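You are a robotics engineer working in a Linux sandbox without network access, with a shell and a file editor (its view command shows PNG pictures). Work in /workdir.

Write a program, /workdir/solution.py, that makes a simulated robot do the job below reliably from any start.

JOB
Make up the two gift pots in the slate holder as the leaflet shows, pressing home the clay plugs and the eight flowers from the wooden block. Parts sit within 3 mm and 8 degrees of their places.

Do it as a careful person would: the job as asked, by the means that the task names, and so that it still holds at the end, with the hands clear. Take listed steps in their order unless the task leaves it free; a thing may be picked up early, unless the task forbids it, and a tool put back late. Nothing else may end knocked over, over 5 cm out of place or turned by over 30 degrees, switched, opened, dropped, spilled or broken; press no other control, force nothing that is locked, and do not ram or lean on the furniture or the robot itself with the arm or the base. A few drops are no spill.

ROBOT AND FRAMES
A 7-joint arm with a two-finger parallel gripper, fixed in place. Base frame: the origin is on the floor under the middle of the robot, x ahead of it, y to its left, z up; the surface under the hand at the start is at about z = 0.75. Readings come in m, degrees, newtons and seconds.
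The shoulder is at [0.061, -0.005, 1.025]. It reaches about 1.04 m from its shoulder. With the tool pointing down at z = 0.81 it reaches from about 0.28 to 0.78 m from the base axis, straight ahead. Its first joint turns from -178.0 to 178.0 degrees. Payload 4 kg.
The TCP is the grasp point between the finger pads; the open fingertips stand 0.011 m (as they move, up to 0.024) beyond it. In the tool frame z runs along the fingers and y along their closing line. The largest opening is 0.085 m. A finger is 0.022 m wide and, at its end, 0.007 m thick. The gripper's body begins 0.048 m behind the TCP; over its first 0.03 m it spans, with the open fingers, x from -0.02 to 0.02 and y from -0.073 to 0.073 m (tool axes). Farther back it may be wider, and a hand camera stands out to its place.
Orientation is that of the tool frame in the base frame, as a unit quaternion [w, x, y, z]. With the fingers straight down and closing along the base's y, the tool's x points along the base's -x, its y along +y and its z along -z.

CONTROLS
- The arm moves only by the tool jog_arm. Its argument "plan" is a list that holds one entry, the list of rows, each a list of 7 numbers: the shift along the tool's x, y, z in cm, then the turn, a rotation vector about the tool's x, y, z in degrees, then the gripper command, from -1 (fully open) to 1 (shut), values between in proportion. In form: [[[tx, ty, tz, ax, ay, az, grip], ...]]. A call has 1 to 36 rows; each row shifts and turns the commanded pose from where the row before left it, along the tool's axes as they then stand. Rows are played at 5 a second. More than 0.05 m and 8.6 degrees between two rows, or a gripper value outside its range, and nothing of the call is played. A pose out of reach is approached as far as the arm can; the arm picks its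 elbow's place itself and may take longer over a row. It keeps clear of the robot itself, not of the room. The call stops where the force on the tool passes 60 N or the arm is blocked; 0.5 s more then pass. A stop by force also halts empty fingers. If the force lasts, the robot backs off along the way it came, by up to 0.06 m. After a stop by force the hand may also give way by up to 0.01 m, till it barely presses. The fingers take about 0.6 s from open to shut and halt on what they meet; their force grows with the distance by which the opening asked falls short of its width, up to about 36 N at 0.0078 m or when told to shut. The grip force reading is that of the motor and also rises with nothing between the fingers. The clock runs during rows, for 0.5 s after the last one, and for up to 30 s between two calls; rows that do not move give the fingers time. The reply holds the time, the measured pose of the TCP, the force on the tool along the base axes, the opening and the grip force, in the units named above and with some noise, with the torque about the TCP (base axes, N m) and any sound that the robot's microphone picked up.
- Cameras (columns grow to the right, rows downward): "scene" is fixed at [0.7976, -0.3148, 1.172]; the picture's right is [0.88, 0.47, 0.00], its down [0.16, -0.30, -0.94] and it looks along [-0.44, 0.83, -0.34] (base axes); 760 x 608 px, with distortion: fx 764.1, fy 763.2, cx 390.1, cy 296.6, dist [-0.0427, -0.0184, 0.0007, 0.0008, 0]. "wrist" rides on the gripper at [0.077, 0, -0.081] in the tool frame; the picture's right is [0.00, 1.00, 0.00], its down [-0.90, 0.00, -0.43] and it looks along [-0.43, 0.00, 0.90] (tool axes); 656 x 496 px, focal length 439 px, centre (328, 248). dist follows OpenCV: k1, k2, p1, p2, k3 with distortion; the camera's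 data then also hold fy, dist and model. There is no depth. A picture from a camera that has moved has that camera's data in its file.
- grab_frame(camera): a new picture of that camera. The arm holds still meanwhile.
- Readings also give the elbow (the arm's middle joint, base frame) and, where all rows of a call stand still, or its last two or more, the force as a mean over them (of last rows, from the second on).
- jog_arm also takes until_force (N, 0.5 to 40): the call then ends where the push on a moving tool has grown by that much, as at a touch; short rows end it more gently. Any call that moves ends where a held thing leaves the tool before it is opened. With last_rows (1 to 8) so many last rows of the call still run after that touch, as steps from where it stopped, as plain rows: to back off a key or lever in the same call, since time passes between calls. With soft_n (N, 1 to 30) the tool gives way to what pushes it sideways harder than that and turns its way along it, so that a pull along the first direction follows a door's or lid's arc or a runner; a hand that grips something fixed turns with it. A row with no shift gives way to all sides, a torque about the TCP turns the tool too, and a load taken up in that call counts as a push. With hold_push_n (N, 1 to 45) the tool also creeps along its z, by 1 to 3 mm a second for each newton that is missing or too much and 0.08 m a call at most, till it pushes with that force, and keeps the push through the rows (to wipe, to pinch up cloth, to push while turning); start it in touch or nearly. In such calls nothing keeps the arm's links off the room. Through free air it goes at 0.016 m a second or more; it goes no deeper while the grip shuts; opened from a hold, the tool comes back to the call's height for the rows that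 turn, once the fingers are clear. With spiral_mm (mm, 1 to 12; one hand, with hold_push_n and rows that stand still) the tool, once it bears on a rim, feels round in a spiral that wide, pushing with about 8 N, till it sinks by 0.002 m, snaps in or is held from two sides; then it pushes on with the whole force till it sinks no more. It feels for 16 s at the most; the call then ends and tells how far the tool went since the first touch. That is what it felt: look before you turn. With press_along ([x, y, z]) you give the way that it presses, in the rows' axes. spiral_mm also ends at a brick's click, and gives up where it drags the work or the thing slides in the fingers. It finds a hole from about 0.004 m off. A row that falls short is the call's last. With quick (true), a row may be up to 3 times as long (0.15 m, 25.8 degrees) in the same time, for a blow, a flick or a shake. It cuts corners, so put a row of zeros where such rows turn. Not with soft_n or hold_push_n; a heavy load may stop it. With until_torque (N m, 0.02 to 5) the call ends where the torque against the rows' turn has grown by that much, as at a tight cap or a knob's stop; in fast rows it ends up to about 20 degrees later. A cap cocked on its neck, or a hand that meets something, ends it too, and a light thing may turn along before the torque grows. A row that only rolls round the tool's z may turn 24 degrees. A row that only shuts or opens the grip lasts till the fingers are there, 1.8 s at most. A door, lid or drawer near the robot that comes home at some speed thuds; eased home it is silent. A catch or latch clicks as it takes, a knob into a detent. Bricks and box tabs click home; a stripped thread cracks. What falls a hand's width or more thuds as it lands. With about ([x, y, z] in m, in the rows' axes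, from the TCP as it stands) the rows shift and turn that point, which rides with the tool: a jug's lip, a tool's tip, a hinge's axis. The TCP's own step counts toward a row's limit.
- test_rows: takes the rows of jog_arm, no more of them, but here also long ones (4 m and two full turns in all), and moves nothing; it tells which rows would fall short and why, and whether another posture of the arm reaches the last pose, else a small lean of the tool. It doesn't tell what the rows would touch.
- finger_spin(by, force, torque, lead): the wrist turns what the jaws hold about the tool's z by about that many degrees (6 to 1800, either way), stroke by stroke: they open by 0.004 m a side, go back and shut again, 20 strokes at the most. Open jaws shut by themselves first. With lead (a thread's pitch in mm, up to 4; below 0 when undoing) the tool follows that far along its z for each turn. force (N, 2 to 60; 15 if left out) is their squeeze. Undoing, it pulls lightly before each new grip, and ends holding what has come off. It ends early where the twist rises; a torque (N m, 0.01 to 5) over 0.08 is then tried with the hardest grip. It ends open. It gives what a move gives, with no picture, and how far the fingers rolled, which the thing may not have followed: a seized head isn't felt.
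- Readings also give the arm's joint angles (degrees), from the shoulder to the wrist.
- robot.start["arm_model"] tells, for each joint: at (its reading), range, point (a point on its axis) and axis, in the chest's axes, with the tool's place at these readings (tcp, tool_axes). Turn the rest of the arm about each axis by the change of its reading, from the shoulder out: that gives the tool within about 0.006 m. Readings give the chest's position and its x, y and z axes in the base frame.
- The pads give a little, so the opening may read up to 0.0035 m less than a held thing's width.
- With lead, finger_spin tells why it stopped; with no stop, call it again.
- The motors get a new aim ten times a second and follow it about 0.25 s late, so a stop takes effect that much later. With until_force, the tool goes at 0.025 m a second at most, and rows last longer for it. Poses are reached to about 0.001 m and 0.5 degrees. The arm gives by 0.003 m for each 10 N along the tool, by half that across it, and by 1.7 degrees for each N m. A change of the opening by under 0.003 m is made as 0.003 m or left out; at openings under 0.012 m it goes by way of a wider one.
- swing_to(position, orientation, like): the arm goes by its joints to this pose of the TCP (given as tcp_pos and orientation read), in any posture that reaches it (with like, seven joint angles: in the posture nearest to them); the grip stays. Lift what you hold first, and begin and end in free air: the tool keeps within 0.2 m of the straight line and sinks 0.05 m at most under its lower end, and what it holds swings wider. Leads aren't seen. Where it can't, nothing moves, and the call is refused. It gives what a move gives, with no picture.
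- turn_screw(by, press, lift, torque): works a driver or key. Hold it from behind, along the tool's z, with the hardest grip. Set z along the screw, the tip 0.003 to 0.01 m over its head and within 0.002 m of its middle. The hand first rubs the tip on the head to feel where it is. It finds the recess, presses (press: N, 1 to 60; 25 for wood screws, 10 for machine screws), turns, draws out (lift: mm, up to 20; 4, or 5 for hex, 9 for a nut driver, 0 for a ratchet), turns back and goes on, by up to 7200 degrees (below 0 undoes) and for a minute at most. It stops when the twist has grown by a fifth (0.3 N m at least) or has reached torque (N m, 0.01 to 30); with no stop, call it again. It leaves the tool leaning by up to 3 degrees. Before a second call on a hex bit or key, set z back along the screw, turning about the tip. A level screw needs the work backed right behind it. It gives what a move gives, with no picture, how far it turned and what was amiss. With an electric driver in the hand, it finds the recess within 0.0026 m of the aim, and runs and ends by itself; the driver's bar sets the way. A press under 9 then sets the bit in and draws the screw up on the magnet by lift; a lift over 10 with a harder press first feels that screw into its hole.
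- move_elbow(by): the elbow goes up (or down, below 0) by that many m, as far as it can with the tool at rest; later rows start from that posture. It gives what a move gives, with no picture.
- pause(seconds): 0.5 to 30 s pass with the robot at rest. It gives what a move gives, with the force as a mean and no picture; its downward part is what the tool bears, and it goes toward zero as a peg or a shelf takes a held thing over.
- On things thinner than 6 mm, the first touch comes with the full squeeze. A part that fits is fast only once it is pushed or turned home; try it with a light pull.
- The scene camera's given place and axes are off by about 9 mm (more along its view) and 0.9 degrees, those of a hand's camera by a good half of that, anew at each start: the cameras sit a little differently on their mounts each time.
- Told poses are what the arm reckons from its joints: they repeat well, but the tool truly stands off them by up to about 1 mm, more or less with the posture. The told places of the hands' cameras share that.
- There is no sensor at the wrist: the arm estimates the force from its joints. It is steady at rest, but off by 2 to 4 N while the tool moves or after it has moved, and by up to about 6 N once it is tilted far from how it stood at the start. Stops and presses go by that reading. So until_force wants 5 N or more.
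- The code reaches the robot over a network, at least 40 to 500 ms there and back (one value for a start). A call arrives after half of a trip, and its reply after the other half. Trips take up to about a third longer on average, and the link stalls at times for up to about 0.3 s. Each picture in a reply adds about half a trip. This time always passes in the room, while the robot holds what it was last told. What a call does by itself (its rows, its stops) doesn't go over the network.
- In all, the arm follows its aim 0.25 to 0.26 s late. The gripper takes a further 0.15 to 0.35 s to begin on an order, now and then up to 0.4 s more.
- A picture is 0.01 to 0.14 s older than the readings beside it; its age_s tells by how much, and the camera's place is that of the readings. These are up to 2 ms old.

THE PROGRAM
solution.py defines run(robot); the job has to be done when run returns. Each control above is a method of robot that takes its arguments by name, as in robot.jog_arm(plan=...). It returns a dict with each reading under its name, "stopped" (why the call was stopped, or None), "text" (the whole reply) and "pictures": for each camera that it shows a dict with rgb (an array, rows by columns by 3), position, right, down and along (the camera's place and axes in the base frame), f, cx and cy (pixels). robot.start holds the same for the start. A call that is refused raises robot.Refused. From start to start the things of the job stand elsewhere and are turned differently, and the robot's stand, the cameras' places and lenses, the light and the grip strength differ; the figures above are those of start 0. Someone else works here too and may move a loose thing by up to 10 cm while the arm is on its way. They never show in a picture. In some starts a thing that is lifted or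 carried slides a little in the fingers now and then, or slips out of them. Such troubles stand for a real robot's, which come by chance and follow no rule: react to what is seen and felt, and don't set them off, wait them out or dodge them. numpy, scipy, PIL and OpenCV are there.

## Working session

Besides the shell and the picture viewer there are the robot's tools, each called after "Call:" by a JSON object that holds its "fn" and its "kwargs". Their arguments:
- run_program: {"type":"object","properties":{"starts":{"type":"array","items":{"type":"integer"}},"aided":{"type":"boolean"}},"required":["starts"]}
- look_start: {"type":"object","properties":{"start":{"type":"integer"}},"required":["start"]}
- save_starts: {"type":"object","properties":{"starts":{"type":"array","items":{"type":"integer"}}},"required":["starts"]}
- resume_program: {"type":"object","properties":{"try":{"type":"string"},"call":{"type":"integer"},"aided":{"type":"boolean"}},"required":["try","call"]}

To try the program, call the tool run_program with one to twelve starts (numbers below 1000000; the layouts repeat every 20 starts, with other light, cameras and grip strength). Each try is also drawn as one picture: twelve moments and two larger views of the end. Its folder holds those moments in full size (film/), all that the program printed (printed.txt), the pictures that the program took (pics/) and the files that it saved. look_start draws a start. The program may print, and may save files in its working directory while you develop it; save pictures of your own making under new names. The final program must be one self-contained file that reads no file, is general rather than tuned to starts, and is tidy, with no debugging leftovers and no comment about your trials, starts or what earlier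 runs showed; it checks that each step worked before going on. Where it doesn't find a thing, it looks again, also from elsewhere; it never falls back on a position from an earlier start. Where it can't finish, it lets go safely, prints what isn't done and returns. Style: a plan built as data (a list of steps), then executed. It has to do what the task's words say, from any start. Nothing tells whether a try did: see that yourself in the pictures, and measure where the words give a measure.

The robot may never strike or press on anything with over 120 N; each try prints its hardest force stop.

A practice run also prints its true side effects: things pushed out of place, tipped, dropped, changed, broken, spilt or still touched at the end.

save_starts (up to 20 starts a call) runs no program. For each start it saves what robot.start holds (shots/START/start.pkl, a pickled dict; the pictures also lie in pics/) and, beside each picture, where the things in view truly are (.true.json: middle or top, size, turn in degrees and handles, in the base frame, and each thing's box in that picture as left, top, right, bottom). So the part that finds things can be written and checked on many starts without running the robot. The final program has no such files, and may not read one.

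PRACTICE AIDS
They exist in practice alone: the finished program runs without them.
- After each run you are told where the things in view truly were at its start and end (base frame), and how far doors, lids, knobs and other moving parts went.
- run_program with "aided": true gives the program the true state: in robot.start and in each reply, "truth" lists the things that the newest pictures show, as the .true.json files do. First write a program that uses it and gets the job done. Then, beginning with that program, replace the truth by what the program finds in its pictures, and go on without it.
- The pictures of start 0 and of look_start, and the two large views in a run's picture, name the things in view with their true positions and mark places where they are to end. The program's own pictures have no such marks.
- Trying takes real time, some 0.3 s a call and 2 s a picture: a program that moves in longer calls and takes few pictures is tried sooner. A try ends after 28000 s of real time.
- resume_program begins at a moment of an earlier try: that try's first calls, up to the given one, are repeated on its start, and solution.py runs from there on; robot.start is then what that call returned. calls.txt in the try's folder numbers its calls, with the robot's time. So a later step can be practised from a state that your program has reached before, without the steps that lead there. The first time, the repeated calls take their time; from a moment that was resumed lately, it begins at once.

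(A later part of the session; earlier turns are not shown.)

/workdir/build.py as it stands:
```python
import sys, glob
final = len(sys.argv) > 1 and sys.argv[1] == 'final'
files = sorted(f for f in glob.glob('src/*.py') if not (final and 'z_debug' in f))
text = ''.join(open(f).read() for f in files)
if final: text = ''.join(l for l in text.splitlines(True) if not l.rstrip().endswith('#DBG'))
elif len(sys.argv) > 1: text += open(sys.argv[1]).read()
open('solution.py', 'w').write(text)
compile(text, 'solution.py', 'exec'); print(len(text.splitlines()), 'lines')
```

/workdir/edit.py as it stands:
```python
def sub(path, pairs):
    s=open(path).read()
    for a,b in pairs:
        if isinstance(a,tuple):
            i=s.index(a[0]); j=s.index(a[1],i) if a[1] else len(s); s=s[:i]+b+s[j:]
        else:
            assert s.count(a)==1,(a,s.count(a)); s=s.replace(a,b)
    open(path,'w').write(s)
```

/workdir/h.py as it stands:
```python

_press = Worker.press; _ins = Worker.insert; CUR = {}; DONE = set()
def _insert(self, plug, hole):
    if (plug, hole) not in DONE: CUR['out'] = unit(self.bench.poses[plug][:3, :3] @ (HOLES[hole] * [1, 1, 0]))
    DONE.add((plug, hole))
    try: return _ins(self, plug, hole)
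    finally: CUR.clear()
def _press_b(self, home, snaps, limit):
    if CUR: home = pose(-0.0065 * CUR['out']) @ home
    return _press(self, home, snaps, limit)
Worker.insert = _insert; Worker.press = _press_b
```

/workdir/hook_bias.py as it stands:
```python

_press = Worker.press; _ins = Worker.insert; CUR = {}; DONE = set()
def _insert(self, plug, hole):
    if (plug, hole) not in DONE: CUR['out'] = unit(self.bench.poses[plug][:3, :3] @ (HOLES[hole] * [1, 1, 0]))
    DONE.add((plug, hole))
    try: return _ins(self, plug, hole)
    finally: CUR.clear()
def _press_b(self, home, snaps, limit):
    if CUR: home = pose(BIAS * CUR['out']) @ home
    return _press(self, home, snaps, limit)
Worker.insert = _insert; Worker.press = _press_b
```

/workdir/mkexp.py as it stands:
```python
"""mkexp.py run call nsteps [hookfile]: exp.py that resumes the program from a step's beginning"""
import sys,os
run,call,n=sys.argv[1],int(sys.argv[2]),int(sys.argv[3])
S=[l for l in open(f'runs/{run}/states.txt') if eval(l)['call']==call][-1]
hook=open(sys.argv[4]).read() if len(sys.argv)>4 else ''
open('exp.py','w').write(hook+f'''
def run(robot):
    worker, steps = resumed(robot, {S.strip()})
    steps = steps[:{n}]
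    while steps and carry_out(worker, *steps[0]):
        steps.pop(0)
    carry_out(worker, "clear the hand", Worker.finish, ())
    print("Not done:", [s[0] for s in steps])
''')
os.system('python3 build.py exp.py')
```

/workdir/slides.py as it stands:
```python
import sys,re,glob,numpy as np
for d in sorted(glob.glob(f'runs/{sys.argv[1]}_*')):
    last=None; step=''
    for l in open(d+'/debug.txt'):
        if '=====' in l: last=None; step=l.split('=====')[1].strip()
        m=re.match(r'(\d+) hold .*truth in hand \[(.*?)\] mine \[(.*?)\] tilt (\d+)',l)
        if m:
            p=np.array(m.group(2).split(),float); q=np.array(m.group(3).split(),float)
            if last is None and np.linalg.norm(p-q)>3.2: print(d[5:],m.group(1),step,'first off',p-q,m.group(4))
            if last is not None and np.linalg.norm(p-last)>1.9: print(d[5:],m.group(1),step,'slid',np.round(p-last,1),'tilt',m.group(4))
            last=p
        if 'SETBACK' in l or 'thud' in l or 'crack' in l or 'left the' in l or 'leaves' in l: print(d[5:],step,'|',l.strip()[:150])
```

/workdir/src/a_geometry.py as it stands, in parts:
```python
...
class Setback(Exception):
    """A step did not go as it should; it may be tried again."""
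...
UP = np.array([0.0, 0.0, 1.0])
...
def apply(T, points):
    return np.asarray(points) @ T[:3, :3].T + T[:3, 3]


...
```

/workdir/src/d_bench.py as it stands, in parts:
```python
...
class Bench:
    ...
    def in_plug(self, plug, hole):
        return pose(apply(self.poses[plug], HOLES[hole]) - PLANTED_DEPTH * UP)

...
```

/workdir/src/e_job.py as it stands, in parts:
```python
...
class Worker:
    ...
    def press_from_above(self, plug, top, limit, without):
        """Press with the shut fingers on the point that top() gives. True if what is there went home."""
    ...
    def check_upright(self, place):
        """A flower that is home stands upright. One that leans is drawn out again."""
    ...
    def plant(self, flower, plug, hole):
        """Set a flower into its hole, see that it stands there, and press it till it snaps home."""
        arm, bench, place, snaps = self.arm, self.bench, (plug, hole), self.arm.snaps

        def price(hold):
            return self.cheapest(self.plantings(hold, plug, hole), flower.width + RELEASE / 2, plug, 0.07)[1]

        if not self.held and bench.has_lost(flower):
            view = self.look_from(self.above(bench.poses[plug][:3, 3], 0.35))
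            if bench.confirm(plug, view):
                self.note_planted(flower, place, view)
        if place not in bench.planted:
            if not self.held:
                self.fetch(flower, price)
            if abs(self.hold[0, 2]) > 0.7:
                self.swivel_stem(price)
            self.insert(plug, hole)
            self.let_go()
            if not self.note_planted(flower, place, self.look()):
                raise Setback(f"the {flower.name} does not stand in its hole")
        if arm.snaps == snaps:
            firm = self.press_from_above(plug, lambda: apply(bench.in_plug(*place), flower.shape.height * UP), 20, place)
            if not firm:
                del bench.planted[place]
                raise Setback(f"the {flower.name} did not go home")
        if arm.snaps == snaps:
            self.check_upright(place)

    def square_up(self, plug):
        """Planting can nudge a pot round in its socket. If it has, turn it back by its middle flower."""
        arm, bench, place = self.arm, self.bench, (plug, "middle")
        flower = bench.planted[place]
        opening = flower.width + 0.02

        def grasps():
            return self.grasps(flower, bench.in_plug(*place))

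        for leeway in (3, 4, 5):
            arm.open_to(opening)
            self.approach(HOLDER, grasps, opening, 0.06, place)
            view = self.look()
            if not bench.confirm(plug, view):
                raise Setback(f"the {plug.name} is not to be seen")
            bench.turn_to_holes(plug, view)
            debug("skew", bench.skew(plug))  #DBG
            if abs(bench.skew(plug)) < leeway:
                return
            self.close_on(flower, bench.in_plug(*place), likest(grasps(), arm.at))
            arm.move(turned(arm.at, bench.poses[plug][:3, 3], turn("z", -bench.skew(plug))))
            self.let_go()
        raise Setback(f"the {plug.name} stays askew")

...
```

```bash
cd /workdir && grep "depth\|SETBACK\|=====\|heard\|leaning\|head " runs/037_start101/debug.txt | cut -c1-120 | head -60; python3 end_check.py 037
```

```text
154 ===== bunny tail into the green plug, back left
178 depth 18.7 snap 0
179 SETBACK the stem of the bunny tail has missed its hole
180 ===== bunny tail into the green plug, back left
189 SETBACK the bunny tail does not go in
190 ===== bunny tail into the green plug, back left
202   jog 391 [322.4 430.1 888.1] F [2 -2.1 8.5] w 12.7 g 18 J3 10.2 J7 -23.1 heard: snap
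202 depth 14.9 snap 1
205 head 1
205 ===== bunny tail into the green plug, back right
232 depth 19.5 snap 0
236 head 0.769
244 SETBACK the bunny tail did not go home
246 ===== bunny tail into the green plug, back right
248 head 0.538
257 SETBACK the bunny tail did not go home
259 ===== bunny tail into the green plug, back right
261 head 0.308
270 SETBACK the bunny tail did not go home
272 ===== bunny tail into the green plug, back right
274 head 0.385
283 SETBACK the bunny tail did not go home
285 ===== bunny tail into the green plug, back right
287 head 0.462
297 SETBACK the bunny tail did not go home
299 ===== bunny tail into the green plug, back right
301 head 0.538
310 SETBACK the bunny tail did not go home
312 ===== clear the hand
037_start101 whi 1.0 | blu 1.0 | gre 1.0 +3° | bro 1.0 -2° | bun 0.3 | bun 4.3 Z-1 T8 | bun 1.9 | sta 189.9 Z-53 T1 | sta 166.4 Z-53 T1 | sta 169.7 Z-53 T1 | cot 302.6 Z-54 T1 | str 248.0 Z-54 T2
```

```bash
cd /workdir && cat > e.py <<'E'
from edit import sub
sub('src/e_job.py', [
(('''        if arm.snaps == snaps:
            firm = ''', '''    def square_up('''),
'''        if arm.snaps > snaps:
            return
        self.check_upright(place)
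        if not self.press_from_above(plug, lambda: apply(bench.in_plug(*place), flower.shape.height * UP), 20, place):
            del bench.planted[place]
            raise Setback(f"the {flower.name} did not go home")
        if arm.snaps == snaps:
            self.check_upright(place)

'''),
])
E
python3 e.py && sed 's/BIAS/-0.0065/' hook_bias.py > h.py && python3 mkexp.py 032_start101 154 5 h.py
```

```text
1540 lines
```

Call:
{"fn": "resume_program", "kwargs": {"try": "032_start101", "call": 154, "aided": true}}

```text
start 101: the program ran to its end; ended at 637 s after 197 calls; force stops 0; side effects: none; picture: runs/038_start101/film.png
truly, at the start (base frame, m): slate pot holder middle [0.316, 0.362, 0.774], turned -89.0 degrees; white gift pot middle [0.008, 0.662, 0.776], turned -158.0 degrees; blue gift pot middle [0.245, 0.734, 0.786], turned 124.0 degrees; green clay plug middle [0.382, 0.615, 0.788], turned 64.0 degrees; wired bunny tail middle [0.458, 0.255, 0.801], turned -43.0 degrees; wired bunny tail middle [0.536, 0.25, 0.801], turned -43.0 degrees; wired bunny tail middle [0.527, 0.328, 0.801], turned -43.0 degrees; wired cotton boll middle [0.603, 0.322, 0.815], turned -43.0 degrees; brown clay plug middle [0.165, 0.684, 0.788], turned 134.0 degrees; wired statice sprig middle [0.502, 0.214, 0.798], turned -43.0 degrees; wired statice sprig middle [0.493, 0.291, 0.798], turned -43.0 degrees; wired statice sprig middle [0.571, 0.286, 0.798], turned -43.0 degrees; wired straw flower middle [0.56, 0.364, 0.814], turned -44.0 degrees; grey project board middle [0.35, 0.461, 0.754], turned -43.0 degrees; flower block middle [0.531, 0.289, 0.771], turned -43.0 degrees
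truly, at the end (base frame, m): slate pot holder middle [0.316, 0.362, 0.774], turned -89.0 degrees; white gift pot middle [0.314, 0.414, 0.796], turned 112.0 degrees; blue gift pot middle [0.316, 0.31, 0.796], turned 103.0 degrees; green clay plug middle [0.314, 0.414, 0.802], turned 30.0 degrees; wired bunny tail middle [0.322, 0.401, 0.854], turned 51.0 degrees; wired bunny tail middle [0.299, 0.414, 0.854], turned -10.0 degrees; wired bunny tail middle [0.322, 0.427, 0.854], turned -38.0 degrees; wired cotton boll middle [0.604, 0.324, 0.815], turned -44.0 degrees; brown clay plug middle [0.316, 0.31, 0.802], turned 157.0 degrees; wired statice sprig middle [0.301, 0.308, 0.851], turned -88.0 degrees; wired statice sprig middle [0.322, 0.323, 0.851], turned -2.0 degrees; wired statice sprig middle [0.325, 0.298, 0.851], turned -18.0 degrees; wired straw flower middle [0.559, 0.364, 0.814], turned -44.0 degrees; grey project board middle [0.35, 0.461, 0.754], turned -43.0 degrees; flower block middle [0.531, 0.289, 0.771], turned -44.0 degrees
bunny tail into the green plug, back right: the bunny tail stood askew in its hole
statice into the brown plug, front: the stem of the statice sprig has missed its hole
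statice into the brown plug, back left: the statice sprig stood askew in its hole
Not done: []
```

```bash
cd /workdir && grep "depth\|SETBACK\|=====\|heard\|leaning\|head \|short" runs/038_start101/debug.txt | cut -c1-120 | head -70; python3 end_check.py 038
```

```text
154 ===== bunny tail into the green plug, back left
173   jog 352 [318.6 422.7 893.1] F [1.8 4.9 7.3] w 13.2 g 19.2 J3 9.4 J7 -20.9 heard: snap
173 depth 13.5 snap 1
176 head 1
176 ===== bunny tail into the green plug, back right
201 depth 17.6 snap 0
205 head 0.615
209 leaning [3.  4.5 0. ]
213 SETBACK the bunny tail stood askew in its hole
214 ===== bunny tail into the green plug, back right
226   jog 442 [320.4 400.5 890.9] F [0.8 -0.8 8] w 12.7 g 15.5 J3 -10.8 J7 57.7 heard: snap
226 depth 14.7 snap 1
229 head 1
229 ===== statice into the brown plug, front
252 depth 17.8 snap 0
253 SETBACK the stem of the statice sprig has missed its hole
254 ===== statice into the brown plug, front
267   jog 505 [326.3 297.6 888.6] F [0.4 -1.2 8.1] w 14.4 g 15.5 J3 4.1 J7 13 heard: snap
267 depth 16.5 snap 1
270 head 1
270 ===== statice into the brown plug, back left
294 depth 18.8 snap 0
298 head 0.923
302 leaning [-3.5  6.5  0. ]
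306 SETBACK the statice sprig stood askew in its hole
307 ===== statice into the brown plug, back left
319   jog 585 [301.  307.7 891.1] F [2.8 -1.9 9.3] w 14.9 g 16.7 J3 20.2 J7 -59.6 heard: snap
319 depth 14.4 snap 1
322 head 1
322 ===== statice into the brown plug, back right
342   jog 624 [319.8 316.3 891.9] F [1.6 3.6 9.9] w 14.9 g 16.8 J3 -0.2 J7 16.7 heard: snap
342 depth 12.9 snap 1
345 head 1
345 ===== clear the hand
038_start101 whi 1.1 | blu 0.9 | gre 1.1 -1° | bro 0.9 +6° | bun 1.1 | bun 0.8 | bun 0.4 | sta 2.0 | sta 0.9 | sta 2.2 | cot 302.6 Z-54 T2 | str 248.0 Z-54 T2
```

```bash
cd /workdir && python3 build.py && cp -r src old/src7
```

```text
1521 lines
```

Call:
{"fn": "run_program", "kwargs": {"starts": [107,111,112,113,114,115,116,117,118,119], "aided": true}}

```text
start 107: the program ran to its end; ended at 534 s after 300 calls; force stops 0; side effects: none; picture: runs/039_start107/film.png
truly, at the start (base frame, m): slate pot holder middle [0.573, 0.009, 0.774], turned -109.0 degrees; white gift pot middle [0.385, 0.079, 0.786], turned -131.0 degrees; blue gift pot middle [0.304, 0.219, 0.786], turned 112.0 degrees; green clay plug middle [0.345, 0.329, 0.788], turned -60.0 degrees; wired bunny tail middle [0.39, -0.23, 0.801], turned -90.0 degrees; wired bunny tail middle [0.44, -0.29, 0.801], turned -90.0 degrees; wired bunny tail middle [0.49, -0.23, 0.801], turned -90.0 degrees; wired cotton boll middle [0.539, -0.29, 0.815], turned -90.0 degrees; brown clay plug middle [0.563, 0.285, 0.788], turned 45.0 degrees; wired statice sprig middle [0.39, -0.29, 0.798], turned -90.0 degrees; wired statice sprig middle [0.44, -0.23, 0.798], turned -90.0 degrees; wired statice sprig middle [0.49, -0.29, 0.798], turned -90.0 degrees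; wired straw flower middle [0.539, -0.23, 0.814], turned -90.0 degrees; flower block middle [0.465, -0.26, 0.771], turned -90.0 degrees
truly, at the end (base frame, m): slate pot holder middle [0.573, 0.009, 0.774], turned -109.0 degrees; white gift pot middle [0.591, 0.058, 0.796], turned -152.0 degrees; blue gift pot middle [0.556, -0.041, 0.796], turned 64.0 degrees; green clay plug middle [0.591, 0.058, 0.802], turned -111.0 degrees; wired bunny tail middle [0.593, 0.043, 0.854], turned -141.0 degrees; wired bunny tail middle [0.577, 0.063, 0.854], turned -51.0 degrees; wired bunny tail middle [0.602, 0.068, 0.854], turned -49.0 degrees; wired cotton boll middle [0.591, 0.058, 0.869], turned -51.0 degrees; brown clay plug middle [0.556, -0.041, 0.802], turned 11.0 degrees; wired statice sprig middle [0.542, -0.036, 0.851], turned -94.0 degrees; wired statice sprig middle [0.568, -0.031, 0.851], turned 23.0 degrees; wired statice sprig middle [0.559, -0.056, 0.851], turned -67.0 degrees; wired straw flower middle [0.556, -0.041, 0.868], turned -64.0 degrees; grey project board middle [0.465, -0.01, 0.754], turned -90.0 degrees; gift pot pair leaflet middle [0.765, -0.05, 0.883], turned -90.0 degrees; flower block middle [0.465, -0.26, 0.771], turned -90.0 degrees
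Both gift pots are made up.

start 111: the program ran to its end; ended at 662 s after 315 calls; force stops 0; side effects: none; picture: runs/039_start111/film.png
truly, at the start (base frame, m): slate pot holder middle [0.405, 0.438, 0.774], turned 90.0 degrees; white gift pot middle [0.246, 0.306, 0.786], turned 150.0 degrees; blue gift pot middle [0.188, 0.694, 0.786], turned -86.0 degrees; green clay plug middle [0.087, 0.656, 0.788], turned 14.0 degrees; wired bunny tail middle [0.429, 0.195, 0.801], turned -45.0 degrees; wired bunny tail middle [0.507, 0.189, 0.801], turned -45.0 degrees; wired bunny tail middle [0.5, 0.266, 0.801], turned -45.0 degrees; wired cotton boll middle [0.576, 0.259, 0.815], turned -45.0 degrees; brown clay plug middle [-0.004, 0.511, 0.788], turned 30.0 degrees; wired statice sprig middle [0.472, 0.153, 0.798], turned -45.0 degrees; wired statice sprig middle [0.464, 0.231, 0.798], turned -45.0 degrees; wired statice sprig middle [0.542, 0.224, 0.798], turned -45.0 degrees; wired straw flower middle [0.533, 0.301, 0.814], turned -45.0 degrees; flower block middle [0.503, 0.227, 0.771], turned -45.0 degrees
truly, at the end (base frame, m): slate pot holder middle [0.405, 0.438, 0.774], turned 90.0 degrees; white gift pot middle [0.407, 0.385, 0.796], turned 133.0 degrees; blue gift pot middle [0.406, 0.489, 0.796], turned -115.0 degrees; green clay plug middle [0.407, 0.385, 0.802], turned -32.0 degrees; wired bunny tail middle [0.422, 0.385, 0.854], turned -74.0 degrees; wired bunny tail middle [0.399, 0.373, 0.854], turned -19.0 degrees; wired bunny tail middle [0.399, 0.399, 0.854], turned 15.0 degrees; wired cotton boll middle [0.407, 0.385, 0.869], turned 2.0 degrees; brown clay plug middle [0.406, 0.489, 0.802], turned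 -31.0 degrees; wired statice sprig middle [0.399, 0.503, 0.851], turned 27.0 degrees; wired statice sprig middle [0.421, 0.489, 0.851], turned -71.0 degrees; wired statice sprig middle [0.398, 0.477, 0.851], turned -23.0 degrees; wired straw flower middle [0.406, 0.489, 0.868], turned -18.0 degrees; grey project board middle [0.325, 0.403, 0.754], turned -45.0 degrees; gift pot pair leaflet middle [0.576, 0.576, 0.883], turned -45.0 degrees; flower block middle [0.503, 0.228, 0.771], turned -45.0 degrees
Both gift pots are made up.

start 112: the program ran to its end; ended at 666 s after 340 calls; force stops 0; side effects: none; picture: runs/039_start112/film.png
truly, at the start (base frame, m): slate pot holder middle [0.37, 0.398, 0.774], turned -34.0 degrees; white gift pot middle [0.03, 0.657, 0.776], turned -154.0 degrees; blue gift pot middle [0.277, 0.703, 0.786], turned -94.0 degrees; green clay plug middle [0.125, 0.387, 0.788], turned -130.0 degrees; wired bunny tail middle [0.445, 0.195, 0.801], turned -45.0 degrees; wired bunny tail middle [0.522, 0.189, 0.801], turned -45.0 degrees; wired bunny tail middle [0.515, 0.267, 0.801], turned -45.0 degrees; wired cotton boll middle [0.591, 0.259, 0.815], turned -45.0 degrees; brown clay plug middle [0.176, 0.543, 0.788], turned -82.0 degrees; wired statice sprig middle [0.487, 0.153, 0.798], turned -45.0 degrees; wired statice sprig middle [0.48, 0.231, 0.798], turned -45.0 degrees; wired statice sprig middle [0.557, 0.224, 0.798], turned -45.0 degrees; wired straw flower middle [0.549, 0.301, 0.814], turned -45.0 degrees; flower block middle [0.518, 0.228, 0.771], turned -45.0 degrees; grey project board middle [0.34, 0.403, 0.754], turned -45.0 degrees
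truly, at the end (base frame, m): slate pot holder middle [0.37, 0.398, 0.774], turned -34.0 degrees; white gift pot middle [0.328, 0.428, 0.796], turned 74.0 degrees; blue gift pot middle [0.415, 0.369, 0.796], turned -128.0 degrees; green clay plug middle [0.328, 0.428, 0.802], turned -154.0 degrees; wired bunny tail middle [0.343, 0.426, 0.854], turned -80.0 degrees; wired bunny tail middle [0.32, 0.415, 0.854], turned 10.0 degrees; wired bunny tail middle [0.322, 0.441, 0.854], turned 16.0 degrees; wired cotton boll middle [0.328, 0.428, 0.869], turned 11.0 degrees; brown clay plug middle [0.415, 0.369, 0.802], turned -154.0 degrees; wired statice sprig middle [0.408, 0.383, 0.851], turned 22.0 degrees; wired statice sprig middle [0.43, 0.368, 0.851], turned -77.0 degrees; wired statice sprig middle [0.407, 0.357, 0.851], turned -21.0 degrees; wired straw flower middle [0.415, 0.369, 0.868], turned -32.0 degrees; grey project board middle [0.34, 0.403, 0.754], turned -45.0 degrees; flower block middle [0.518, 0.228, 0.771], turned -45.0 degrees; gift pot pair leaflet middle [0.566, 0.581, 0.883], turned -45.0 degrees
Both gift pots are made up.

start 113: the program ran to its end; ended at 537 s after 303 calls; force stops 0; side effects: none; picture: runs/039_start113/film.png
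truly, at the start (base frame, m): slate pot holder middle [0.382, 0.053, 0.774], turned -75.0 degrees; white gift pot middle [0.457, 0.391, 0.786], turned 165.0 degrees; blue gift pot middle [0.32, 0.383, 0.786], turned -167.0 degrees; green clay plug middle [0.477, 0.253, 0.788], turned 180.0 degrees; wired bunny tail middle [0.4, -0.117, 0.801], turned -90.0 degrees; wired bunny tail middle [0.45, -0.178, 0.801], turned -90.0 degrees; wired bunny tail middle [0.5, -0.118, 0.801], turned -90.0 degrees; wired cotton boll middle [0.549, -0.178, 0.815], turned -90.0 degrees; brown clay plug middle [0.597, 0.164, 0.788], turned 132.0 degrees; wired statice sprig middle [0.4, -0.177, 0.798], turned -90.0 degrees; wired statice sprig middle [0.45, -0.118, 0.798], turned -90.0 degrees; wired statice sprig middle [0.5, -0.178, 0.798], turned -90.0 degrees; wired straw flower middle [0.549, -0.118, 0.814], turned -90.0 degrees; grey project board middle [0.476, 0.103, 0.754], turned -90.0 degrees
truly, at the end (base frame, m): slate pot holder middle [0.382, 0.053, 0.774], turned -75.0 degrees; white gift pot middle [0.368, 0.105, 0.796], turned 134.0 degrees; blue gift pot middle [0.395, 0.004, 0.796], turned 133.0 degrees; green clay plug middle [0.368, 0.105, 0.802], turned 164.0 degrees; wired bunny tail middle [0.379, 0.094, 0.854], turned -136.0 degrees; wired bunny tail middle [0.354, 0.101, 0.854], turned -58.0 degrees; wired bunny tail middle [0.373, 0.119, 0.854], turned -30.0 degrees; wired cotton boll middle [0.368, 0.105, 0.869], turned -44.0 degrees; brown clay plug middle [0.395, 0.004, 0.802], turned 165.0 degrees; wired statice sprig middle [0.381, 0.0, 0.851], turned -80.0 degrees; wired statice sprig middle [0.399, 0.019, 0.851], turned 4.0 degrees; wired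 statice sprig middle [0.406, -0.006, 0.851], turned -66.0 degrees; wired straw flower middle [0.395, 0.004, 0.868], turned -74.0 degrees; grey project board middle [0.476, 0.103, 0.754], turned -90.0 degrees; flower block middle [0.474, -0.147, 0.771], turned -91.0 degrees
Both gift pots are made up.

start 114: the program ran to its end; ended at 558 s after 304 calls; force stops 0; side effects: none; picture: runs/039_start114/film.png
truly, at the start (base frame, m): slate pot holder middle [0.494, 0.302, 0.774], turned -115.0 degrees; white gift pot middle [0.348, 0.34, 0.786], turned -102.0 degrees; blue gift pot middle [0.332, 0.677, 0.786], turned -70.0 degrees; green clay plug middle [0.112, 0.488, 0.788], turned -142.0 degrees; wired bunny tail middle [0.538, 0.166, 0.801], turned -43.0 degrees; wired bunny tail middle [0.616, 0.162, 0.801], turned -43.0 degrees; wired bunny tail middle [0.607, 0.239, 0.801], turned -43.0 degrees; wired cotton boll middle [0.683, 0.234, 0.815], turned -43.0 degrees; brown clay plug middle [0.161, 0.559, 0.788], turned -9.0 degrees; wired statice sprig middle [0.582, 0.125, 0.798], turned -43.0 degrees; wired statice sprig middle [0.572, 0.203, 0.798], turned -43.0 degrees; wired statice sprig middle [0.65, 0.198, 0.798], turned -43.0 degrees; wired straw flower middle [0.64, 0.275, 0.814], turned -43.0 degrees; flower block middle [0.611, 0.2, 0.771], turned -43.0 degrees; grey project board middle [0.429, 0.372, 0.754], turned -43.0 degrees
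truly, at the end (base frame, m): slate pot holder middle [0.494, 0.302, 0.774], turned -115.0 degrees; white gift pot middle [0.516, 0.348, 0.796], turned -111.0 degrees; blue gift pot middle [0.471, 0.254, 0.796], turned -109.0 degrees; green clay plug middle [0.516, 0.348, 0.802], turned 127.0 degrees; wired bunny tail middle [0.518, 0.334, 0.854], turned 55.0 degrees; wired bunny tail middle [0.502, 0.354, 0.854], turned -35.0 degrees; wired bunny tail middle [0.528, 0.358, 0.854], turned -65.0 degrees; wired cotton boll middle [0.516, 0.348, 0.869], turned -33.0 degrees; brown clay plug middle [0.471, 0.254, 0.802], turned 7.0 degrees; wired statice sprig middle [0.457, 0.26, 0.851], turned -119.0 degrees; wired statice sprig middle [0.483, 0.263, 0.851], turned 39.0 degrees; wired statice sprig middle [0.473, 0.239, 0.851], turned -48.0 degrees; wired straw flower middle [0.471, 0.254, 0.868], turned -34.0 degrees; grey project board middle [0.429, 0.372, 0.754], turned -43.0 degrees; flower block middle [0.611, 0.2, 0.771], turned -43.0 degrees; gift pot pair leaflet middle [0.647, 0.576, 0.883], turned -45.0 degrees
Both gift pots are made up.

start 115: the program ran to its end; ended at 592 s after 322 calls; force stops 0; side effects: none; picture: runs/039_start115/film.png
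truly, at the start (base frame, m): slate pot holder middle [0.454, -0.075, 0.774], turned -151.0 degrees; white gift pot middle [0.525, 0.393, 0.776], turned 111.0 degrees; blue gift pot middle [0.334, 0.171, 0.786], turned 172.0 degrees; green clay plug middle [0.432, 0.081, 0.788], turned -178.0 degrees; wired bunny tail middle [0.39, -0.23, 0.801], turned -90.0 degrees; wired bunny tail middle [0.44, -0.29, 0.801], turned -90.0 degrees; wired bunny tail middle [0.49, -0.23, 0.801], turned -90.0 degrees; wired cotton boll middle [0.539, -0.29, 0.815], turned -90.0 degrees; brown clay plug middle [0.612, 0.145, 0.788], turned 178.0 degrees; wired statice sprig middle [0.39, -0.29, 0.798], turned -90.0 degrees; wired statice sprig middle [0.44, -0.23, 0.798], turned -90.0 degrees; wired statice sprig middle [0.49, -0.29, 0.798], turned -90.0 degrees; wired straw flower middle [0.539, -0.23, 0.814], turned -90.0 degrees; flower block middle [0.465, -0.26, 0.771], turned -90.0 degrees
truly, at the end (base frame, m): slate pot holder middle [0.454, -0.075, 0.774], turned -151.0 degrees; white gift pot middle [0.5, -0.05, 0.796], turned 21.0 degrees; blue gift pot middle [0.409, -0.1, 0.796], turned 125.0 degrees; green clay plug middle [0.5, -0.05, 0.802], turned -152.0 degrees; wired bunny tail middle [0.493, -0.036, 0.854], turned 52.0 degrees; wired bunny tail middle [0.515, -0.05, 0.854], turned -50.0 degrees; wired bunny tail middle [0.492, -0.062, 0.854], turned -36.0 degrees; wired cotton boll middle [0.5, -0.05, 0.869], turned -65.0 degrees; brown clay plug middle [0.409, -0.1, 0.802], turned 89.0 degrees; wired statice sprig middle [0.401, -0.086, 0.851], turned -136.0 degrees; wired statice sprig middle [0.424, -0.1, 0.851], turned 19.0 degrees; wired statice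 sprig middle [0.401, -0.112, 0.851], turned -97.0 degrees; wired straw flower middle [0.409, -0.1, 0.868], turned -80.0 degrees; grey project board middle [0.465, -0.01, 0.754], turned -90.0 degrees; flower block middle [0.465, -0.26, 0.771], turned -90.0 degrees; gift pot pair leaflet middle [0.757, -0.043, 0.883], turned -91.0 degrees
Both gift pots are made up.

start 116: the program ran to its end; ended at 521 s after 310 calls; force stops 0; side effects: none; picture: runs/039_start116/film.png
truly, at the start (base frame, m): slate pot holder middle [0.313, 0.464, 0.774], turned -42.0 degrees; white gift pot middle [0.308, 0.616, 0.786], turned -47.0 degrees; blue gift pot middle [0.062, 0.703, 0.786], turned -88.0 degrees; green clay plug middle [0.266, 0.375, 0.788], turned -137.0 degrees; wired bunny tail middle [0.4, 0.231, 0.801], turned -42.0 degrees; wired bunny tail middle [0.478, 0.228, 0.801], turned -42.0 degrees; wired bunny tail middle [0.467, 0.305, 0.801], turned -42.0 degrees; wired cotton boll middle [0.545, 0.301, 0.815], turned -42.0 degrees; brown clay plug middle [0.126, 0.45, 0.788], turned -96.0 degrees; wired statice sprig middle [0.444, 0.191, 0.798], turned -42.0 degrees; wired statice sprig middle [0.433, 0.268, 0.798], turned -42.0 degrees; wired statice sprig middle [0.511, 0.265, 0.798], turned -42.0 degrees; wired straw flower middle [0.498, 0.342, 0.814], turned -42.0 degrees; flower block middle [0.472, 0.266, 0.771], turned -42.0 degrees; grey project board middle [0.286, 0.434, 0.754], turned -42.0 degrees; gift pot pair leaflet middle [0.554, 0.594, 0.883], turned -44.0 degrees
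truly, at the end (base frame, m): slate pot holder middle [0.314, 0.464, 0.774], turned -42.0 degrees; white gift pot middle [0.275, 0.501, 0.796], turned -59.0 degrees; blue gift pot middle [0.353, 0.43, 0.796], turned -118.0 degrees; green clay plug middle [0.275, 0.501, 0.802], turned -161.0 degrees; wired bunny tail middle [0.29, 0.498, 0.854], turned -98.0 degrees; wired bunny tail middle [0.266, 0.49, 0.854], turned 9.0 degrees; wired bunny tail middle [0.271, 0.515, 0.854], turned 8.0 degrees; wired cotton boll middle [0.275, 0.501, 0.869], turned 5.0 degrees; brown clay plug middle [0.353, 0.43, 0.802], turned -165.0 degrees; wired statice sprig middle [0.349, 0.445, 0.851], turned 8.0 degrees; wired statice sprig middle [0.368, 0.426, 0.851], turned -102.0 degrees; wired statice sprig middle [0.343, 0.42, 0.851], turned -9.0 degrees; wired straw flower middle [0.353, 0.43, 0.868], turned 5.0 degrees; grey project board middle [0.287, 0.434, 0.754], turned -42.0 degrees; gift pot pair leaflet middle [0.554, 0.594, 0.883], turned -44.0 degrees; flower block middle [0.472, 0.266, 0.771], turned -42.0 degrees
Both gift pots are made up.

start 117: the program ran to its end; ended at 603 s after 306 calls; force stops 0; side effects: none; picture: runs/039_start117/film.png
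truly, at the start (base frame, m): slate pot holder middle [0.19, 0.515, 0.774], turned 31.0 degrees; white gift pot middle [0.324, 0.632, 0.786], turned 96.0 degrees; blue gift pot middle [0.22, 0.749, 0.786], turned 36.0 degrees; green clay plug middle [0.213, 0.362, 0.788], turned -126.0 degrees; wired bunny tail middle [0.39, 0.3, 0.801], turned -43.0 degrees; wired bunny tail middle [0.468, 0.296, 0.801], turned -43.0 degrees; wired bunny tail middle [0.458, 0.373, 0.801], turned -43.0 degrees; wired cotton boll middle [0.535, 0.368, 0.815], turned -43.0 degrees; brown clay plug middle [-0.018, 0.69, 0.788], turned 19.0 degrees; wired statice sprig middle [0.434, 0.259, 0.798], turned -43.0 degrees; wired statice sprig middle [0.424, 0.337, 0.798], turned -43.0 degrees; wired statice sprig middle [0.502, 0.332, 0.798], turned -43.0 degrees; wired straw flower middle [0.491, 0.409, 0.814], turned -43.0 degrees; flower block middle [0.463, 0.334, 0.771], turned -43.0 degrees
truly, at the end (base frame, m): slate pot holder middle [0.19, 0.515, 0.774], turned 31.0 degrees; white gift pot middle [0.145, 0.489, 0.796], turned 113.0 degrees; blue gift pot middle [0.234, 0.542, 0.796], turned 38.0 degrees; green clay plug middle [0.145, 0.489, 0.802], turned -91.0 degrees; wired bunny tail middle [0.153, 0.502, 0.854], turned -43.0 degrees; wired bunny tail middle [0.153, 0.476, 0.854], turned 2.0 degrees; wired bunny tail middle [0.13, 0.489, 0.854], turned 62.0 degrees; wired cotton boll middle [0.145, 0.489, 0.869], turned 6.0 degrees; brown clay plug middle [0.234, 0.542, 0.802], turned 32.0 degrees; wired statice sprig middle [0.219, 0.541, 0.851], turned 82.0 degrees; wired statice sprig middle [0.241, 0.555, 0.851], turned -26.0 degrees; wired statice sprig middle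 [0.242, 0.529, 0.851], turned -10.0 degrees; wired straw flower middle [0.234, 0.542, 0.868], turned -11.0 degrees; grey project board middle [0.279, 0.504, 0.754], turned -43.0 degrees; flower block middle [0.463, 0.334, 0.771], turned -43.0 degrees
Both gift pots are made up.

start 118: the program ran to its end; ended at 558 s after 305 calls; force stops 0; side effects: none; picture: runs/039_start118/film.png
truly, at the start (base frame, m): slate pot holder middle [0.237, 0.515, 0.774], turned -122.0 degrees; white gift pot middle [0.006, 0.483, 0.786], turned -145.0 degrees; blue gift pot middle [0.165, 0.667, 0.786], turned -50.0 degrees; green clay plug middle [0.397, 0.526, 0.788], turned -104.0 degrees; wired bunny tail middle [0.39, 0.243, 0.801], turned -41.0 degrees; wired bunny tail middle [0.468, 0.241, 0.801], turned -41.0 degrees; wired bunny tail middle [0.456, 0.319, 0.801], turned -41.0 degrees; wired cotton boll middle [0.532, 0.316, 0.815], turned -41.0 degrees; brown clay plug middle [0.248, 0.372, 0.788], turned 17.0 degrees; wired statice sprig middle [0.435, 0.204, 0.798], turned -41.0 degrees; wired statice sprig middle [0.423, 0.281, 0.798], turned -41.0 degrees; wired statice sprig middle [0.501, 0.279, 0.798], turned -41.0 degrees; wired straw flower middle [0.486, 0.356, 0.814], turned -41.0 degrees; flower block middle [0.461, 0.28, 0.771], turned -41.0 degrees; grey project board middle [0.273, 0.444, 0.754], turned -41.0 degrees; gift pot pair leaflet middle [0.505, 0.647, 0.883], turned -45.0 degrees
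truly, at the end (base frame, m): slate pot holder middle [0.237, 0.516, 0.774], turned -122.0 degrees; white gift pot middle [0.264, 0.558, 0.796], turned -163.0 degrees; blue gift pot middle [0.208, 0.472, 0.796], turned -53.0 degrees; green clay plug middle [0.264, 0.558, 0.802], turned -124.0 degrees; wired bunny tail middle [0.277, 0.565, 0.854], turned -90.0 degrees; wired bunny tail middle [0.263, 0.543, 0.854], turned 6.0 degrees; wired bunny tail middle [0.251, 0.567, 0.854], turned 31.0 degrees; wired cotton boll middle [0.264, 0.558, 0.869], turned -134.0 degrees; brown clay plug middle [0.208, 0.472, 0.802], turned -2.0 degrees; wired statice sprig middle [0.195, 0.479, 0.851], turned 50.0 degrees; wired statice sprig middle [0.221, 0.479, 0.851], turned 93.0 degrees; wired statice sprig middle [0.207, 0.457, 0.851], turned 4.0 degrees; wired straw flower middle [0.208, 0.472, 0.868], turned 12.0 degrees; grey project board middle [0.273, 0.444, 0.754], turned -41.0 degrees; gift pot pair leaflet middle [0.505, 0.647, 0.883], turned -45.0 degrees; flower block middle [0.461, 0.28, 0.771], turned -41.0 degrees
Both gift pots are made up.

start 119: the program ran to its end; ended at 586 s after 312 calls; force stops 0; side effects: none; picture: runs/039_start119/film.png
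truly, at the start (base frame, m): slate pot holder middle [0.469, 0.04, 0.774], turned 81.0 degrees; white gift pot middle [0.453, 0.346, 0.786], turned 99.0 degrees; blue gift pot middle [0.35, 0.031, 0.786], turned -106.0 degrees; green clay plug middle [0.342, 0.12, 0.788], turned -136.0 degrees; wired bunny tail middle [0.396, -0.206, 0.801], turned -86.0 degrees; wired bunny tail middle [0.449, -0.262, 0.801], turned -86.0 degrees; wired bunny tail middle [0.495, -0.199, 0.801], turned -86.0 degrees; wired cotton boll middle [0.548, -0.256, 0.815], turned -86.0 degrees; brown clay plug middle [0.298, 0.267, 0.788], turned 165.0 degrees; wired statice sprig middle [0.399, -0.266, 0.798], turned -86.0 degrees; wired statice sprig middle [0.445, -0.203, 0.798], turned -86.0 degrees; wired statice sprig middle [0.499, -0.259, 0.798], turned -86.0 degrees; wired straw flower middle [0.544, -0.196, 0.814], turned -86.0 degrees; grey project board middle [0.456, 0.019, 0.754], turned -86.0 degrees; flower block middle [0.472, -0.231, 0.771], turned -86.0 degrees; gift pot pair leaflet middle [0.762, -0.06, 0.883], turned -90.0 degrees
truly, at the end (base frame, m): slate pot holder middle [0.469, 0.04, 0.774], turned 81.0 degrees; white gift pot middle [0.462, -0.01, 0.796], turned 60.0 degrees; blue gift pot middle [0.478, 0.092, 0.796], turned -115.0 degrees; green clay plug middle [0.462, -0.01, 0.802], turned -160.0 degrees; wired bunny tail middle [0.477, -0.013, 0.854], turned -141.0 degrees; wired bunny tail middle [0.453, -0.022, 0.854], turned -39.0 degrees; wired bunny tail middle [0.457, 0.004, 0.854], turned 23.0 degrees; wired cotton boll middle [0.462, -0.01, 0.869], turned -52.0 degrees; brown clay plug middle [0.478, 0.092, 0.802], turned 82.0 degrees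; wired statice sprig middle [0.473, 0.106, 0.851], turned 44.0 degrees; wired statice sprig middle [0.493, 0.09, 0.851], turned -125.0 degrees; wired statice sprig middle [0.469, 0.081, 0.851], turned -52.0 degrees; wired straw flower middle [0.478, 0.092, 0.868], turned -51.0 degrees; grey project board middle [0.456, 0.019, 0.754], turned -86.0 degrees; flower block middle [0.472, -0.23, 0.771], turned -86.0 degrees; gift pot pair leaflet middle [0.762, -0.06, 0.883], turned -90.0 degrees
Both gift pots are made up.
```

```bash
cd /workdir; python3 end_check.py 039; grep -H "SETBACK\|snap 0\|crack\|thud\|leaning" runs/039_*/debug.txt | cut -c6-160
```

```text
039_start107 whi 1.1 | blu 0.8 | gre 1.1 -2° | bro 0.8 +0° | bun 1.3 | bun 0.5 | bun 0.7 | sta 0.7 | sta 1.1 | sta 0.9 | cot 1.1 | str 0.8
039_start111 whi 2.2 | blu 1.4 | gre 2.2 -2° | bro 1.4 -1° | bun 2.2 | bun 1.5 | bun 1.5 | sta 1.4 | sta 1.5 | sta 0.5 | cot 2.2 | str 1.4
039_start112 whi 1.4 | blu 1.9 | gre 1.4 +0° | bro 1.9 +0° | bun 1.5 | bun 1.1 | bun 1.7 | sta 2.3 | sta 1.9 | sta 1.6 | cot 1.4 | str 1.9
039_start113 whi 1.9 | blu 1.3 | gre 1.9 -1° | bro 1.3 +0° | bun 1.7 | bun 1.4 | bun 1.4 | sta 1.1 | sta 1.8 | sta 1.8 | cot 1.9 | str 1.3
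039_start114 whi 1.1 | blu 1.3 | gre 1.1 +2° | bro 1.3 +2° | bun 1.5 | bun 0.7 | bun 0.4 | sta 1.9 | sta 1.0 | sta 1.4 | cot 1.1 | str 1.3
039_start115 whi 0.6 | blu 0.5 | gre 0.6 -1° | bro 0.5 +0° | bun 1.0 | bun 0.7 | bun 0.5 | sta 1.1 | sta 1.1 | sta 0.7 | cot 0.6 | str 0.5
039_start116 whi 2.2 | blu 0.9 | gre 2.2 +1° | bro 0.9 -3° | bun 2.4 | bun 2.3 | bun 2.0 | sta 2.0 | sta 0.7 | sta 1.8 | cot 2.2 | str 0.9
039_start117 whi 0.9 | blu 0.6 | gre 0.9 -2° | bro 0.6 +1° | bun 0.7 | bun 0.7 | bun 1.1 | sta 0.3 | sta 0.9 | sta 0.8 | cot 0.9 | str 0.6
039_start118 whi 2.2 | blu 1.4 | gre 2.2 -2° | bro 1.4 +0° | bun 1.3 | bun 2.3 | bun 2.3 | sta 1.9 | sta 1.9 | sta 1.7 | cot 2.2 | str 1.4
039_start119 whi 1.8 | blu 1.1 | gre 1.8 -1° | bro 1.1 +1° | bun 1.5 | bun 2.0 | bun 1.9 | sta 1.4 | sta 1.4 | sta 1.8 | cot 1.8 | str 1.1
```

```bash
cd /workdir && ls v | head -50; grep -c "find " runs/039_*/debug.txt; python3 slides.py 039 | tail -30
```

```text
a.png
b.png
drag.npy
l.png
l0.png
l1.png
l2.png
l3.png
m.png
s.png
sc0.png
sc1.png
sc2.png
sc3.png
sc4.png
slide.pkl
runs/039_start107/debug.txt:7
runs/039_start111/debug.txt:7
runs/039_start112/debug.txt:7
runs/039_start113/debug.txt:7
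runs/039_start114/debug.txt:7
runs/039_start115/debug.txt:7
runs/039_start116/debug.txt:7
runs/039_start117/debug.txt:7
runs/039_start118/debug.txt:7
runs/039_start119/debug.txt:13
039_start112 42 white pot into the left socket slid [-0.9 -0.2  7.2] tilt 0
039_start112 55 white pot into the left socket slid [16.4  0.7 10.8] tilt 0
039_start115 40 white pot into the left socket slid [ 0.7  1.2 10.3] tilt 1
039_start115 53 white pot into the left socket slid [18.3 -0.9  9.9] tilt 0
039_start118 113 bunny tail into the green plug, front first off [ 2.4 -2.5  4. ] 7
039_start118 209 statice into the brown plug, back left slid [ 0.7 -2.2 -0.9] tilt 6
```

View /workdir/v/l.png

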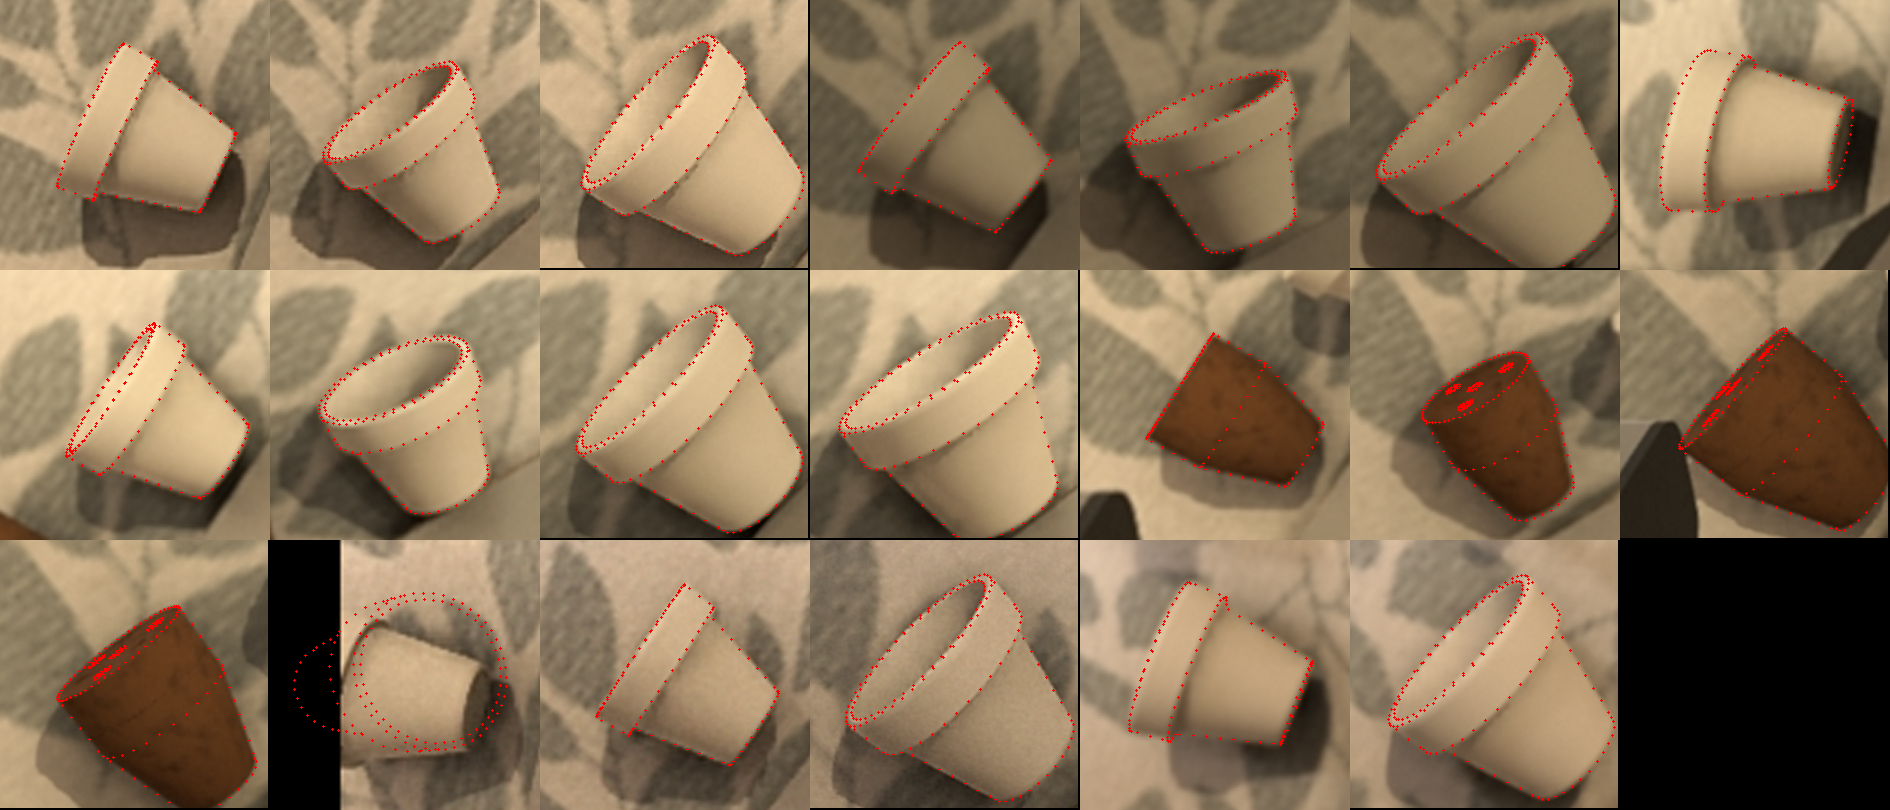

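```bash
cd /workdir && grep -n "find \|=====" runs/039_start119/debug.txt | head -24 | cut -c1-120; grep "find " runs/039_start111/debug.txt | cut -c1-100; cat build.py
```

```text
2:0 ===== look over the bench
16:11 find slate holder [0.822 0.41 0.404]
17:11 find flower block [0.757 0.431 0.367]
18:11 find blue pot [0 0 0]
19:11 find green plug [0.857 0]
20:11 find brown plug [0.255 0.195 0.172]
21:11 find white pot [0.838 0.323 0.26]
24:13 find blue pot [0 0 0]
27:15 find blue pot [0 0]
30:17 find blue pot []
33:19 find blue pot []
36:21 find blue pot [0.936]
39:23 find brown plug [0.853 0.853]
40:23 ===== true up the camera
48:27 ===== count the flowers
54:29 ===== find the holder's front
65:33 ===== white pot into the left socket
89:48 ===== blue pot into the right socket
113:63 ===== green plug into the white pot
137:78 ===== press the green plug home
155:91 ===== brown plug into the blue pot
180:107 ===== press the brown plug home
198:120 ===== bunny tail into the green plug, front
235:142 ===== bunny tail into the green plug, back left
10 find slate holder [0.775 0.775 0.356]
10 find flower block [0.746 0.746 0.353]
10 find blue pot [0.875 0.874 0.431]
10 find green plug [0.84 0.191]
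10 find brown plug [0.812 0.812 0.206]
10 find white pot [0.828 0.823 0.33]
16 ===== find the holder's front
import sys, glob
final = len(sys.argv) > 1 and sys.argv[1] == 'final'
files = sorted(f for f in glob.glob('src/*.py') if not (final and 'z_debug' in f))
text = ''.join(open(f).read() for f in files)
if final: text = ''.join(l for l in text.splitlines(True) if not l.rstrip().endswith('#DBG'))
elif len(sys.argv) > 1: text += open(sys.argv[1]).read()
open('solution.py', 'w').write(text)
compile(text, 'solution.py', 'exec'); print(len(text.splitlines()), 'lines')
```

```bash
cd /workdir && ls && ls src v | head -80 && wc -l src/*.py
```

```text
build.py
collect.py
drift.py
e.py
edit.py
end_check.py
exp.py
final_check.py
h.py
hook_bias.py
hook_drop.py
lib.py
mkexp.py
old
pics
runs
shots
slides.py
solution.py
src
start0
t_bias.py
t_board.py
t_col.py
t_conf.py
t_drag.py
t_find.py
t_hand.py
t_hold.py
t_label.py
t_lean.py
t_lean2.py
t_lean3.py
t_lie.py
t_lief.py
t_ly.py
t_mask.py
t_slide.py
t_slide2.py
t_slide3.py
t_tip.py
t_yaw.py
t_yaw2.py
t_yaw3.py
t_yaw4.py
t_yaw5.py
t_z.py
util.py
v
src:
a_geometry.py
b_vision.py
c_arm.py
d_bench.py
e_job.py
z_debug.py

v:
a.png
b.png
drag.npy
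l.png
l0.png
l1.png
l2.png
l3.png
m.png
s.png
sc0.png
sc1.png
sc2.png
sc3.png
sc4.png
slide.pkl
  280 src/a_geometry.py
  174 src/b_vision.py
  160 src/c_arm.py
  222 src/d_bench.py
  635 src/e_job.py
   50 src/z_debug.py
 1521 total
```

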